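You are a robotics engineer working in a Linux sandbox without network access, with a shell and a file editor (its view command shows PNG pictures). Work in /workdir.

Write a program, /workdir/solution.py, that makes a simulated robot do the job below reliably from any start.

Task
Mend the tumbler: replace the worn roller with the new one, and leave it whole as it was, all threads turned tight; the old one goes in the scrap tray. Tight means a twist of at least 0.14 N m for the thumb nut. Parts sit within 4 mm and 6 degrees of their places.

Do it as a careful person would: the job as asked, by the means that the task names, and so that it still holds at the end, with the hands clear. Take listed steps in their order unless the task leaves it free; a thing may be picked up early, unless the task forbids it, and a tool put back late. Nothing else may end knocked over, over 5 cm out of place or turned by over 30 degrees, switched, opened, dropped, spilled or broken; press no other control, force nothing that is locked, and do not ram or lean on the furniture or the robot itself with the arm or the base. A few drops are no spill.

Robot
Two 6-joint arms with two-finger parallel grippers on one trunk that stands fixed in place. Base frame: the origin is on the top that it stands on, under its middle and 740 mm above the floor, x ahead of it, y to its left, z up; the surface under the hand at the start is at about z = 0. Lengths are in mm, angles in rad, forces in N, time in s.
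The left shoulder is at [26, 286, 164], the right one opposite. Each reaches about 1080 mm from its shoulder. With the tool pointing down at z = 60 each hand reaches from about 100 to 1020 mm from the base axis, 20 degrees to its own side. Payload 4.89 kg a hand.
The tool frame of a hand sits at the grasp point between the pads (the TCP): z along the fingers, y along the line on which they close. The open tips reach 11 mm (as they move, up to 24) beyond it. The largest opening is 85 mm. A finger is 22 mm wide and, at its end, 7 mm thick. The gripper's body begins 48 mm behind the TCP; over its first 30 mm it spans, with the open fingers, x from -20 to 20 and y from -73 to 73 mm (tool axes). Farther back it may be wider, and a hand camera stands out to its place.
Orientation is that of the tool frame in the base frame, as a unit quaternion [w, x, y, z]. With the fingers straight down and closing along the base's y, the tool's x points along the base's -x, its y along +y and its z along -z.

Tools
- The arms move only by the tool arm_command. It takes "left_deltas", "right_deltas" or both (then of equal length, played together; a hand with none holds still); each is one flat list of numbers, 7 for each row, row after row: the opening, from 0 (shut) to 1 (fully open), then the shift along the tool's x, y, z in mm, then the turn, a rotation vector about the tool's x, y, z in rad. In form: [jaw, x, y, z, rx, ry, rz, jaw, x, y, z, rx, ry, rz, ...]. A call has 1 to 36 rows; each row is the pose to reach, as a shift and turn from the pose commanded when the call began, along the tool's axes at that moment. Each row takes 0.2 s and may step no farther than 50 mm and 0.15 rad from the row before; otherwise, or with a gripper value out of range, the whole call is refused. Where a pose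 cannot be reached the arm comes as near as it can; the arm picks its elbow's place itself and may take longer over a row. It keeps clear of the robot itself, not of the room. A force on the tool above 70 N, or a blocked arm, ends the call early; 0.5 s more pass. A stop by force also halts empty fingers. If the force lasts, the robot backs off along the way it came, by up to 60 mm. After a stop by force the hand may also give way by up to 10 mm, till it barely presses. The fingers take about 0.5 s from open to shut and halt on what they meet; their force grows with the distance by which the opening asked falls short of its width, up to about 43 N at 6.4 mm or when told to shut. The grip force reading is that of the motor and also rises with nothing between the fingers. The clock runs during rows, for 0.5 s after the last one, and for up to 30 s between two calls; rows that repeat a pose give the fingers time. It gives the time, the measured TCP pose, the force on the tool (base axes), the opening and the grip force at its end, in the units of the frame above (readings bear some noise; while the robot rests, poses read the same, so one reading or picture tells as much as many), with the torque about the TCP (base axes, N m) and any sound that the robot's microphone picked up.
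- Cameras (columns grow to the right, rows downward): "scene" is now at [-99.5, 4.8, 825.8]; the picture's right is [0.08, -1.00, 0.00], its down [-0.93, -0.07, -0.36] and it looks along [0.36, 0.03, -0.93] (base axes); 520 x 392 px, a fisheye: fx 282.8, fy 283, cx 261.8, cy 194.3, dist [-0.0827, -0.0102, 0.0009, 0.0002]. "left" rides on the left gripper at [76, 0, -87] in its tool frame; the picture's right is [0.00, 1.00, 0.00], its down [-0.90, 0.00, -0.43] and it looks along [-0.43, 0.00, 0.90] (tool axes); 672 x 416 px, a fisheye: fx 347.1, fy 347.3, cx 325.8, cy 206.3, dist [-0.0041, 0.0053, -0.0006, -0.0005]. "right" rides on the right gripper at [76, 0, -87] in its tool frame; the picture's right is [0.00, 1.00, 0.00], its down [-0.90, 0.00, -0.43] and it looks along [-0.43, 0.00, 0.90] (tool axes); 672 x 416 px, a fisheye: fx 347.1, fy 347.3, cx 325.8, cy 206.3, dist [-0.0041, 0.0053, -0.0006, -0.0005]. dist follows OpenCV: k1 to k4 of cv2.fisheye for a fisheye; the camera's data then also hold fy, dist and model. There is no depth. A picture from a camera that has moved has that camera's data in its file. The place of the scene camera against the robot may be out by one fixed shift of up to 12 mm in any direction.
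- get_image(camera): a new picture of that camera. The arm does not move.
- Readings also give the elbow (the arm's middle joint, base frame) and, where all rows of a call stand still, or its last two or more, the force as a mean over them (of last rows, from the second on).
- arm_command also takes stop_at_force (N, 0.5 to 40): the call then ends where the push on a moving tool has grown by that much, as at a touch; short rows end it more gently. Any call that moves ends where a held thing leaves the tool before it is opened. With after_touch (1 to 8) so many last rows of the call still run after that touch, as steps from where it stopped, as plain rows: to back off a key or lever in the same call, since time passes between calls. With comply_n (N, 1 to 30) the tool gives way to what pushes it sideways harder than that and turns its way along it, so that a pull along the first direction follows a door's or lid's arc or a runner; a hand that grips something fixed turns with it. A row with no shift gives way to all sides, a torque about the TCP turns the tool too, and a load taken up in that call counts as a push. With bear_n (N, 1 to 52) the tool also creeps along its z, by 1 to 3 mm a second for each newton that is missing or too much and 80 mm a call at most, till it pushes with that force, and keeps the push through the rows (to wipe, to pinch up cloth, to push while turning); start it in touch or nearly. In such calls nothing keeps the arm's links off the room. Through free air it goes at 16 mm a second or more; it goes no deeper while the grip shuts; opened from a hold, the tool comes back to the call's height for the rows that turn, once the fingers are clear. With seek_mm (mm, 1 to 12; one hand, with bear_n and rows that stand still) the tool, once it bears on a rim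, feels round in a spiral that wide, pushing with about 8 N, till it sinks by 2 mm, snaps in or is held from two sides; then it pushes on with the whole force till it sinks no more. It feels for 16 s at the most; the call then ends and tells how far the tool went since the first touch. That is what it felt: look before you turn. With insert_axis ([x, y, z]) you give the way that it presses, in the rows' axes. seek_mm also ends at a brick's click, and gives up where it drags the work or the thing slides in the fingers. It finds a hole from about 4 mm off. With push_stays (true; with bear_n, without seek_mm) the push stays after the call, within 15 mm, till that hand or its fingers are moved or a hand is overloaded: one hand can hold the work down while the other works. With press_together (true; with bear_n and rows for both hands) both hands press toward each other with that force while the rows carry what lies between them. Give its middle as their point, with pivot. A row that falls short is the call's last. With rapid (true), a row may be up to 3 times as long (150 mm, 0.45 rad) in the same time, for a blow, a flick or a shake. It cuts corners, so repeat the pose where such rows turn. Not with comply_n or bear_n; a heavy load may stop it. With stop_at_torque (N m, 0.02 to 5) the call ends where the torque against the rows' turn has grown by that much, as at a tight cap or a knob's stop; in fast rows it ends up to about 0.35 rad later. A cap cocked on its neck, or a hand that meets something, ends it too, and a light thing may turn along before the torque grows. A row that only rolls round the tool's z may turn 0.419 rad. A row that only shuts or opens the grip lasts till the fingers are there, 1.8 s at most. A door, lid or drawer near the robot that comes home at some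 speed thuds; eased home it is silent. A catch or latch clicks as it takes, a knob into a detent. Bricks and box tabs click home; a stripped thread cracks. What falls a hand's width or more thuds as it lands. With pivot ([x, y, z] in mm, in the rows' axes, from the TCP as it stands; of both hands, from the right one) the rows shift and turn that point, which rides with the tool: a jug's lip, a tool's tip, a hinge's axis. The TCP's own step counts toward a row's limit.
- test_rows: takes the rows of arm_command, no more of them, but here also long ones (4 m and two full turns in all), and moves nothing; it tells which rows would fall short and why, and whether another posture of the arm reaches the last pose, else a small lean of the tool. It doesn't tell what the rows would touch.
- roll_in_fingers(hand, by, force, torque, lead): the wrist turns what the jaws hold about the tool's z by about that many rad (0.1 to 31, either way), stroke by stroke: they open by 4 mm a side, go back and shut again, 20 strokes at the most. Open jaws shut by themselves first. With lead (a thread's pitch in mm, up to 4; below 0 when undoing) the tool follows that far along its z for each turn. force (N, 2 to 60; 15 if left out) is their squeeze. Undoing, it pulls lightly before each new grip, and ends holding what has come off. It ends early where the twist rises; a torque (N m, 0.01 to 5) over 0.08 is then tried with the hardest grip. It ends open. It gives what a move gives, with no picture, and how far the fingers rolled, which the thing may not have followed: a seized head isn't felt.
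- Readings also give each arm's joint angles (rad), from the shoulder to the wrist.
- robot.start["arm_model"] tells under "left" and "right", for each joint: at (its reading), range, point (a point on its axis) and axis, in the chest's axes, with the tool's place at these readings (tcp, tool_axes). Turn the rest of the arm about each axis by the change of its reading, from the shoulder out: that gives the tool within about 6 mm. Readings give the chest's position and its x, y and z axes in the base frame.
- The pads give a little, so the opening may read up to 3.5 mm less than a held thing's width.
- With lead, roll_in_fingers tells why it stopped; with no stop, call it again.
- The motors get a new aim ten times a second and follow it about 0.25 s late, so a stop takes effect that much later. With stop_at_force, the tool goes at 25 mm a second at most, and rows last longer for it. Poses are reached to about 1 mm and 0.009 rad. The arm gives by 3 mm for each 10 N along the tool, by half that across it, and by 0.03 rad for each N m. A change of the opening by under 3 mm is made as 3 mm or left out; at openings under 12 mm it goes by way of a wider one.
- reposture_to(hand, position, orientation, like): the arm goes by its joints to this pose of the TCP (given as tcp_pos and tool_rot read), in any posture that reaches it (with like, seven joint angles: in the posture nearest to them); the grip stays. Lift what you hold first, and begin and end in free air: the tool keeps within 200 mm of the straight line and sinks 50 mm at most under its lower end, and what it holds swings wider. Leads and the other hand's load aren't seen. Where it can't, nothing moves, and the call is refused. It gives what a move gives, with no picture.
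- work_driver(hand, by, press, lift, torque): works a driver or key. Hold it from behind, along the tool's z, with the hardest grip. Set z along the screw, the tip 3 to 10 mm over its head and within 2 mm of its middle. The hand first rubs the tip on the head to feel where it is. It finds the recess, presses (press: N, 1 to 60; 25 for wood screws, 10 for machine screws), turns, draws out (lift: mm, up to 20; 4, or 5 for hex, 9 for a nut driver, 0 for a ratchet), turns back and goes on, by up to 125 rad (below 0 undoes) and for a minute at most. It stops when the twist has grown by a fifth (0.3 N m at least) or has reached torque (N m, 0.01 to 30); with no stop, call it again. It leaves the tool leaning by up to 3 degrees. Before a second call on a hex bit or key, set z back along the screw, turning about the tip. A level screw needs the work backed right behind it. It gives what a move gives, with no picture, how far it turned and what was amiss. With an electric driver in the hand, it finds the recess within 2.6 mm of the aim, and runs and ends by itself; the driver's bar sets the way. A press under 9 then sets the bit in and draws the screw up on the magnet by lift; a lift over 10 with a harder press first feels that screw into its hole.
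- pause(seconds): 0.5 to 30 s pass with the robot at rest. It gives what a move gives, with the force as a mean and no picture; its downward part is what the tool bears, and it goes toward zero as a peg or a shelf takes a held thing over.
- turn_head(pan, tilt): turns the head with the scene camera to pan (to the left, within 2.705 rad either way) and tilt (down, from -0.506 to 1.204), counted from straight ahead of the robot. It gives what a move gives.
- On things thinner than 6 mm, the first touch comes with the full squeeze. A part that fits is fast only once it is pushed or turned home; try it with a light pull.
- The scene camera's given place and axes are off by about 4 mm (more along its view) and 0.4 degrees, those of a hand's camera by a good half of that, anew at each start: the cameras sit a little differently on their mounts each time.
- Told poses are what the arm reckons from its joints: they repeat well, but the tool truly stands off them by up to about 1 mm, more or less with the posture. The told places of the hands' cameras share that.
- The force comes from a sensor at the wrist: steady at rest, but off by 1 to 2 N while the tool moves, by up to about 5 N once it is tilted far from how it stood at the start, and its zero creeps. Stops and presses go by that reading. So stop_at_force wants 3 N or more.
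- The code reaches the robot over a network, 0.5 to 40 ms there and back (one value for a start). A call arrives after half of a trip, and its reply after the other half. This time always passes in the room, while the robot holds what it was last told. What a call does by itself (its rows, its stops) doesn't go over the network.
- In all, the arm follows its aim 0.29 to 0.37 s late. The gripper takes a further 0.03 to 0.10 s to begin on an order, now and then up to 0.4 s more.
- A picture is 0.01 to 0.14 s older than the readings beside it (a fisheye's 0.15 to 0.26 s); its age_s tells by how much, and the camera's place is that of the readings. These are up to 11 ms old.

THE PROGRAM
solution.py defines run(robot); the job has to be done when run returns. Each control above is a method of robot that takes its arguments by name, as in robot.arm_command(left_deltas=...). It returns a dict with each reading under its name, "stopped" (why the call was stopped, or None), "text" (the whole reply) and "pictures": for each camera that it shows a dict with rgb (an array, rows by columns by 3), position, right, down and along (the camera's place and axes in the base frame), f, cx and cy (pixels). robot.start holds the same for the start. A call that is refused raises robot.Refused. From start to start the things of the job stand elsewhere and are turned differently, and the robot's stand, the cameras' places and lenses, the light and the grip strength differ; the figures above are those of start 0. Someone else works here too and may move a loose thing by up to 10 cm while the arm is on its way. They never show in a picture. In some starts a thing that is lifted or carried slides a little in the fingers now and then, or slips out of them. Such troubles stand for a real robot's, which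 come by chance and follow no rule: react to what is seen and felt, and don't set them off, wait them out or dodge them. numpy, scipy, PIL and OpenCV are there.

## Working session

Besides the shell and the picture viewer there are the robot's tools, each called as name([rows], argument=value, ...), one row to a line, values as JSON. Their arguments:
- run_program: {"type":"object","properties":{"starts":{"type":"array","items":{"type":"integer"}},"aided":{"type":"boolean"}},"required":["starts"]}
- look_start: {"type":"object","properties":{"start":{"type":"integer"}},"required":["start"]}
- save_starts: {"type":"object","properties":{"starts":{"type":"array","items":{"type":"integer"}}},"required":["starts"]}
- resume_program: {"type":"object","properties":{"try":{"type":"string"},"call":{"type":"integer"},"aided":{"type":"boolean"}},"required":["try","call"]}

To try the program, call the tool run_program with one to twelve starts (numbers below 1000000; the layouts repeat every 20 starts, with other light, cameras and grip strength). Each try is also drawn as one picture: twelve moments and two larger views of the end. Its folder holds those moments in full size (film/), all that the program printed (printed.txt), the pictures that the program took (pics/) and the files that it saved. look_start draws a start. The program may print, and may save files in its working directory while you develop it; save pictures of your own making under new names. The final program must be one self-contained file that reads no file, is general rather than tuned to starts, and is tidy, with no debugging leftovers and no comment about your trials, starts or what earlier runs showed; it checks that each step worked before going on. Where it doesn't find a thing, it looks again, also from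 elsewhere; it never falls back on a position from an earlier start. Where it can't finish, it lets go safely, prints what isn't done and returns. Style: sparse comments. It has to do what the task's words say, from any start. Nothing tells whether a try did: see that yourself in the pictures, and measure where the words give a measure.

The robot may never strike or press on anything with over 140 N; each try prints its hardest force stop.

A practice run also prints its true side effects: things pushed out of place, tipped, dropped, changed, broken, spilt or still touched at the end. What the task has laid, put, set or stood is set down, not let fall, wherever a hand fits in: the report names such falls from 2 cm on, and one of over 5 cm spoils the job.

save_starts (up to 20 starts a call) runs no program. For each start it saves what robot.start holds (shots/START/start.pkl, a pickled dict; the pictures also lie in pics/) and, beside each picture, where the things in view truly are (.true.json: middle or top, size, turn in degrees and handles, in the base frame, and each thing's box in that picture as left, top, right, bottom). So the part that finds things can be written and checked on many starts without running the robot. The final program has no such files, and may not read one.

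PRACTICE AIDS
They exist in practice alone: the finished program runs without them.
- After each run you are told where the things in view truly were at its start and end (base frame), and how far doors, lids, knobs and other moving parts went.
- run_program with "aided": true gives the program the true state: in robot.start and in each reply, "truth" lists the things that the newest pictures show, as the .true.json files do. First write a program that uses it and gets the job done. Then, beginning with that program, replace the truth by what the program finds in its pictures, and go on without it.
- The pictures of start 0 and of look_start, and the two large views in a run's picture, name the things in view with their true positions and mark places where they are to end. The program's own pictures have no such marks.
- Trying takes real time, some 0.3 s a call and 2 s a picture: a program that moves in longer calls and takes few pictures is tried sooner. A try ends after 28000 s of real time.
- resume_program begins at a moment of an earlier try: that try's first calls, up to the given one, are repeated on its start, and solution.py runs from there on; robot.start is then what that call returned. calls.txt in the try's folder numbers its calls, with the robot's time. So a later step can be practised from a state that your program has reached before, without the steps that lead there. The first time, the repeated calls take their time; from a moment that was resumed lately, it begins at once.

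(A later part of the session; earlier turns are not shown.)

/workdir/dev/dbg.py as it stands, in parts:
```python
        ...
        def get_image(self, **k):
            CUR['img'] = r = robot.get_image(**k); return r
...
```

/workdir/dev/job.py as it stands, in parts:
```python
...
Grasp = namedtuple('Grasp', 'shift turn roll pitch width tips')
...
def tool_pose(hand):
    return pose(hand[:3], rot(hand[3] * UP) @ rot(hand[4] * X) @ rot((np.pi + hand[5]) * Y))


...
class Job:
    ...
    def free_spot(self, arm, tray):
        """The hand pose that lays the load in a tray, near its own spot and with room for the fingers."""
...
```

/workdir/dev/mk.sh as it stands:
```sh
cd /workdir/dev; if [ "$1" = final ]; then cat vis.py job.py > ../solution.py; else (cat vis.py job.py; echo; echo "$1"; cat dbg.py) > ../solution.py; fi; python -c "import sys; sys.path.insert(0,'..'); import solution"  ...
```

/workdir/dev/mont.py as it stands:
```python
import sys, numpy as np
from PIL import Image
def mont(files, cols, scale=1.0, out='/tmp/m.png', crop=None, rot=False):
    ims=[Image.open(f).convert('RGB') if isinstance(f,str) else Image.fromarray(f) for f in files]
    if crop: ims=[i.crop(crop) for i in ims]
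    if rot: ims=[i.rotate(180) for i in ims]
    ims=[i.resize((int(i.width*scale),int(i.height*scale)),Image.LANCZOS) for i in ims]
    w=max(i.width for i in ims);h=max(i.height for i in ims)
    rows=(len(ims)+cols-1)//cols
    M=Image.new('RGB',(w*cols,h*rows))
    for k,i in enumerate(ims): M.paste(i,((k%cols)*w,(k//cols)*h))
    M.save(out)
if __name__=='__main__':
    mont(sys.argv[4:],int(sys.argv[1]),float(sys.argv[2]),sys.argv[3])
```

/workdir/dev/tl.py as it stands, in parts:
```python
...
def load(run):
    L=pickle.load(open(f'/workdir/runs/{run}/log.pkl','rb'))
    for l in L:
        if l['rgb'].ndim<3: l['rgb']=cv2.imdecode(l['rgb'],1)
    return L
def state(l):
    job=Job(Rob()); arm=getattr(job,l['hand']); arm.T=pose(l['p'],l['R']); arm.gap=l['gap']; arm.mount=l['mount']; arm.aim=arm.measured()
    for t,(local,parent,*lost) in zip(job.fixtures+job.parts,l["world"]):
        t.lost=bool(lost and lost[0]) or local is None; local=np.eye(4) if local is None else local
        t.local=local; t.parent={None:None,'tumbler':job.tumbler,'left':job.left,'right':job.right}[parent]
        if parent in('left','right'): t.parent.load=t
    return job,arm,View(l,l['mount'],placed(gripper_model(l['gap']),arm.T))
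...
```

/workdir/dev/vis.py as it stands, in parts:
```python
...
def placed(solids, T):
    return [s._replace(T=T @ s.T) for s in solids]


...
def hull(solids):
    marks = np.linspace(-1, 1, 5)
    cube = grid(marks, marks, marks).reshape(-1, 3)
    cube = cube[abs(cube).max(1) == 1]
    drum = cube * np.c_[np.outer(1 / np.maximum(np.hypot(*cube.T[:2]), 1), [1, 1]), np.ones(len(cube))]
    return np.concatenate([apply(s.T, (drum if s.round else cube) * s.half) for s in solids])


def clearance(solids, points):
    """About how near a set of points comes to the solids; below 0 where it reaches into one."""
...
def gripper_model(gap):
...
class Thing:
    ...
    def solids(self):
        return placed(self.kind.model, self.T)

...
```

View /workdir/runs/018_start39/film.png

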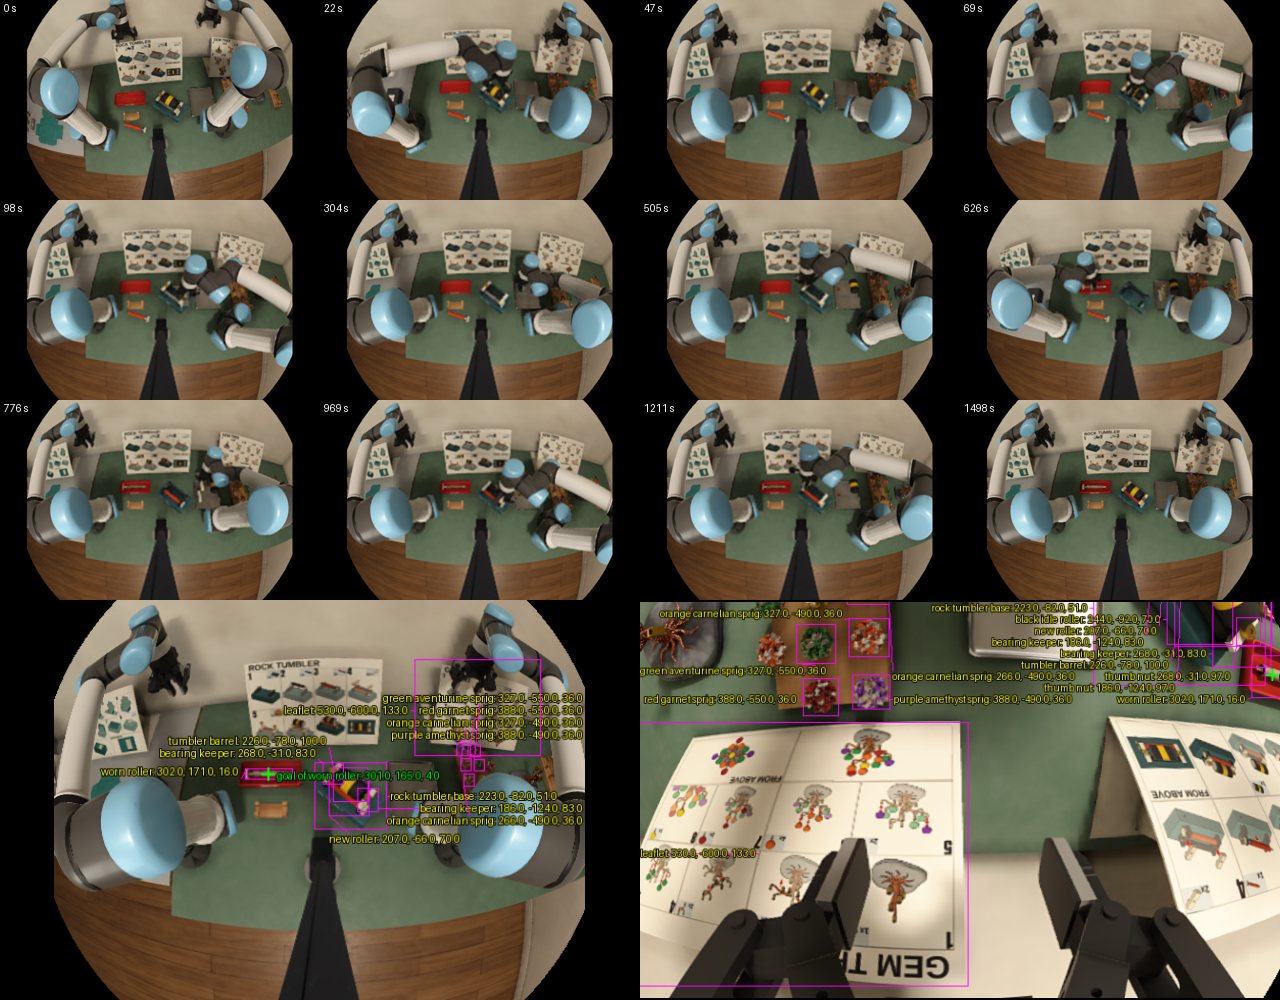

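```bash
cd /workdir/runs/018_start39; ls pics | grep png | tr '\n' ' '; cat pics/$(ls pics | grep json | sed -n 40p) | head -c 600; sed -n 175,186p calls.txt; cat /workdir/dev/v3.py; cat /workdir/dev/tl.py
```

```text
000_left.png 000_right.png 000_scene.png 005_scene.png 008_left.png 010_left.png 013_left.png 015_left.png 019_right.png 022_right.png 024_right.png 027_right.png 030_right.png 035_left.png 039_left.png 044_right.png 058_right.png 066_right.png 069_right.png 090_right.png 097_right.png 100_right.png 119_right.png 125_right.png 129_right.png 139_right.png 146_right.png 149_right.png 158_right.png 165_right.png 169_left.png 178_left.png 185_left.png 188_left.png 191_left.png 197_left.png 206_left.png 210_right.png 217_right.png 225_right.png 228_right.png 238_right.png 247_right.png 256_right.png 265_right.png 272_right.png 275_right.png 278_right.png 285_right.png 295_right.png 298_right.png 302_right.png 309_right.png 315_right.png 318_right.png 323_right.png 330_right.png 338_right.png 347_right.png 355_right.png 367_right.png 375_right.png 381_right.png 384_right.png 387_right.png 396_right.png 404_right.png 408_right.png 412_right.png 419_right.png 427_right.png 431_right.png 441_right.png 444_right.png 447_right.png 454_right.png 463_right.png 466_right.png 476_right.png 479_right.png 483_right.png 489_right.png 497_right.png 502_left.png 503_left.png {"position": [210.0, -268.3, 229.0], "right": [-0.0077, 1.0, -0.001], "down": [0.9036, 0.0074, 0.4284], "along": [0.4284, 0.0024, -0.9036], "f": 347.1, "cx": 325.8, "cy": 206.3, "fy": 347.3, "dist": [-0.0041, 0.0053, -0.0006, -0.0005], "model": "fisheye", "age_s": 0.176}175 659.5 s arm_command
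176 660.8 s arm_command
177 661.9 s arm_command
178 663.8 s arm_command
179 663.8 s get_image
180 669.0 s arm_command
181 669.1 s test_rows
182 671.6 s arm_command
183 671.6 s get_image
184 673.2 s arm_command
185 678.2 s arm_command
186 680.8 s pause
from tl import *
import sys
ims=[]
for a in sys.argv[1:]:
    run,idx=a.split(':'); L=load('015_start'+run if len(run)<3 else run)
    for i in idx.split(','):
        im=L[int(i)]['rgb'].copy(); cv2.putText(im,f'{run} #{i}',(5,25),0,.8,(255,0,0),2); ims.append(im)
if len(ims)%2: ims.append(0*ims[0])
im=np.vstack([np.hstack(ims[k:k+2]) for k in range(0,len(ims),2)])
cv2.imwrite('/tmp/m.png',im[...,::-1])
import sys,pickle,numpy as np,cv2
sys.path.insert(0,'/workdir')
import importlib.util,types
S=sys.modules['S']=types.ModuleType('S'); exec(open('/workdir/dev/vis.py').read()+open('/workdir/dev/job.py').read(),S.__dict__)
globals().update({k:v for k,v in S.__dict__.items() if not k.startswith('__')})
from mont import mont
np.set_printoptions(suppress=True,linewidth=200,precision=2)
START=pickle.load(open('/workdir/shots/0/start.pkl','rb'))
class Rob: start=START
def load(run):
    L=pickle.load(open(f'/workdir/runs/{run}/log.pkl','rb'))
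    for l in L:
        if l['rgb'].ndim<3: l['rgb']=cv2.imdecode(l['rgb'],1)
    return L
def state(l):
    job=Job(Rob()); arm=getattr(job,l['hand']); arm.T=pose(l['p'],l['R']); arm.gap=l['gap']; arm.mount=l['mount']; arm.aim=arm.measured()
    for t,(local,parent,*lost) in zip(job.fixtures+job.parts,l["world"]):
        t.lost=bool(lost and lost[0]) or local is None; local=np.eye(4) if local is None else local
        t.local=local; t.parent={None:None,'tumbler':job.tumbler,'left':job.left,'right':job.right}[parent]
        if parent in('left','right'): t.parent.load=t
    return job,arm,View(l,l['mount'],placed(gripper_model(l['gap']),arm.T))
TN={'tumbler':'rock tumbler base','barrel':'tumbler barrel','keeper':'bearing keeper','parts tray':'steel parts tray'}
def truth(l,t):
    c=[x for x in l['truth'] or [] if x['name']==TN.get(t.name,t.name) and 'centre' in x]
    return min(c,key=lambda x:np.linalg.norm(x['centre']-t.p)) if c else None
def draw(l,view,job,things,k=2,crop=None):
    im=cv2.resize(l['rgb'],None,fx=k,fy=k,interpolation=cv2.INTER_CUBIC)
    for t in things:
        p=visible_edges(view,t.solids(),[s for o in job.things if o is not t for s in o.solids()])[0]
        for q in view.project(p): cv2.circle(im,tuple(int(round(v)) for v in (q+.5)*k-.5),1,(255,0,255),-1)
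    if crop is not None:
        c=(view.project(things[0].p)*k).astype(int); c=np.clip(c,crop,np.array(im.shape[1::-1])-crop)
        im=im[c[1]-crop:c[1]+crop,c[0]-crop:c[0]+crop]
    return im
```

```bash
cd /workdir/dev; cat > v4.py <<'E'
import sys,cv2,numpy as np,glob
run=sys.argv[1]; ims=[]
for i in sys.argv[2].split(','):
    im=cv2.imread(glob.glob(f'/workdir/runs/{run}/pics/{int(i):03d}_*.png')[0]); im=cv2.resize(im,(672,416)); cv2.putText(im,i,(5,25),0,.8,(0,0,255),2); ims.append(im)
if len(ims)%2: ims.append(0*ims[0])
cv2.imwrite('/tmp/m.png',np.vstack([np.hstack(ims[k:k+2]) for k in range(0,len(ims),2)]))
E
python v4.py 018_start39 165,210,225,228,238,275
```

```text
(no output)
```

View /tmp/m.png

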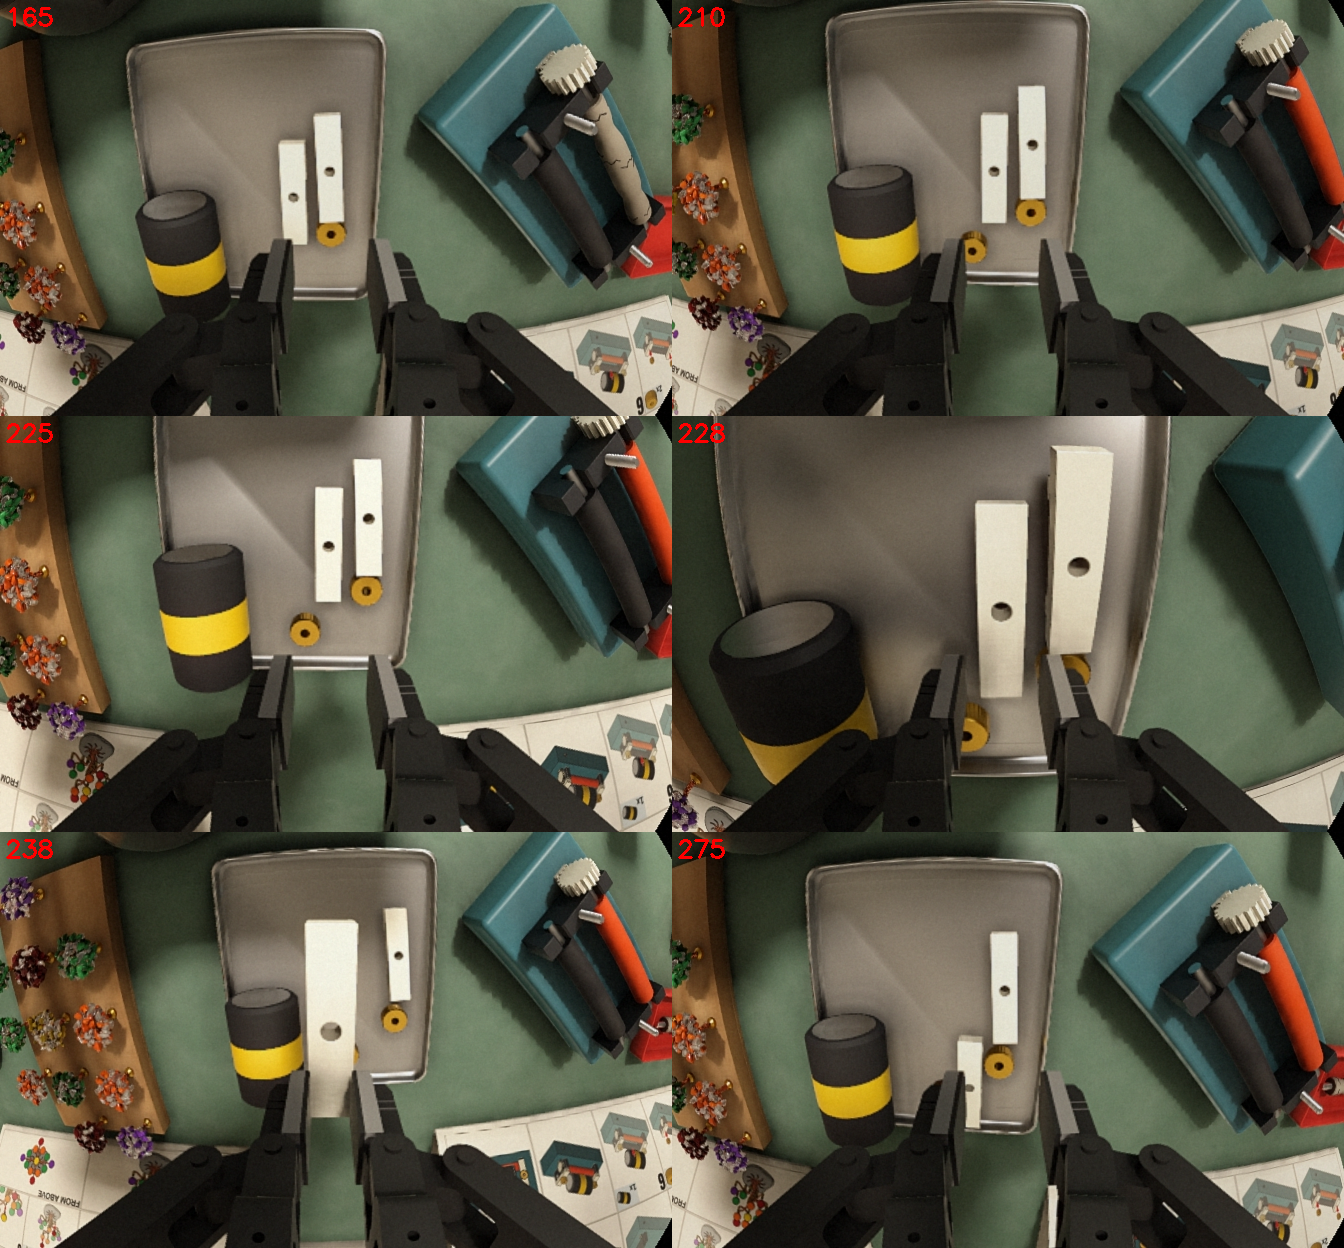

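```bash
cd /workdir/dev; cp ../solution.py final_018.py; sh mk.sh "TIME_LIMIT=1100"
```

```text
1249 ../solution.py
```

run_program(starts=[39], aided=true)

```text
start 39: the program ran to its end; ended at 1165 s after 290 calls; force stops 0; side effects: none; picture: runs/019_start39/film.png
truly, at the start (base frame, mm): rock tumbler base middle [225.0, -81.0, 51.0], turned -131.0 degrees; black idle roller middle [245.0, -92.0, 70.0], turned -131.0 degrees; new roller middle [116.0, 141.0, 12.0], turned -109.0 degrees; bearing keeper middle [269.0, -30.0, 83.0], turned -131.0 degrees; bearing keeper middle [188.0, -125.0, 83.0], turned -131.0 degrees; tumbler barrel middle [229.0, -77.0, 101.0], turned -131.0 degrees; thumb nut middle [269.0, -30.0, 97.0], turned -131.0 degrees; worn roller middle [209.0, -67.0, 70.0], turned -131.0 degrees; scrap tray top [301.0, 165.0, 4.0], turned -90.0 degrees; leaflet middle [509.0, 24.0, 133.0], turned -88.0 degrees; scrap tray middle [301.0, 165.0, 14.0], turned -90.0 degrees; leaflet middle [530.0, -600.0, 133.0], turned -90.0 degrees; purple amethyst sprig middle [388.0, -490.0, 36.0], turned -90.0 degrees; red garnet sprig middle [388.0, -550.0, 36.0], turned -90.0 degrees; orange carnelian sprig middle [327.0, -490.0, 36.0], turned -90.0 degrees
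truly, at the end (base frame, mm): rock tumbler base middle [225.0, -81.0, 51.0], turned -131.0 degrees; black idle roller middle [245.0, -92.0, 70.0], turned -131.0 degrees; new roller middle [209.0, -67.0, 70.0], turned -131.0 degrees; bearing keeper middle [269.0, -30.0, 83.0], turned -131.0 degrees; bearing keeper middle [188.0, -125.0, 83.0], turned -131.0 degrees; tumbler barrel middle [301.0, -346.0, 32.0], turned -179.0 degrees; thumb nut middle [268.0, -31.0, 97.0], turned -132.0 degrees; thumb nut middle [188.0, -125.0, 97.0], turned 139.0 degrees; worn roller middle [301.0, 170.0, 16.0], turned 90.0 degrees; scrap tray top [301.0, 165.0, 4.0], turned -90.0 degrees; purple amethyst sprig middle [388.0, -490.0, 36.0], turned -90.0 degrees; orange carnelian sprig middle [327.0, -490.0, 36.0], turned -90.0 degrees; red garnet sprig middle [388.0, -550.0, 36.0], turned -90.0 degrees; green aventurine sprig middle [327.0, -550.0, 36.0], turned -90.0 degrees; orange carnelian sprig middle [266.0, -490.0, 36.0], turned -90.0 degrees; leaflet middle [530.0, -600.0, 133.0], turned -90.0 degrees
Stopped: too many tries have failed. Not done: install barrel, inspect
```

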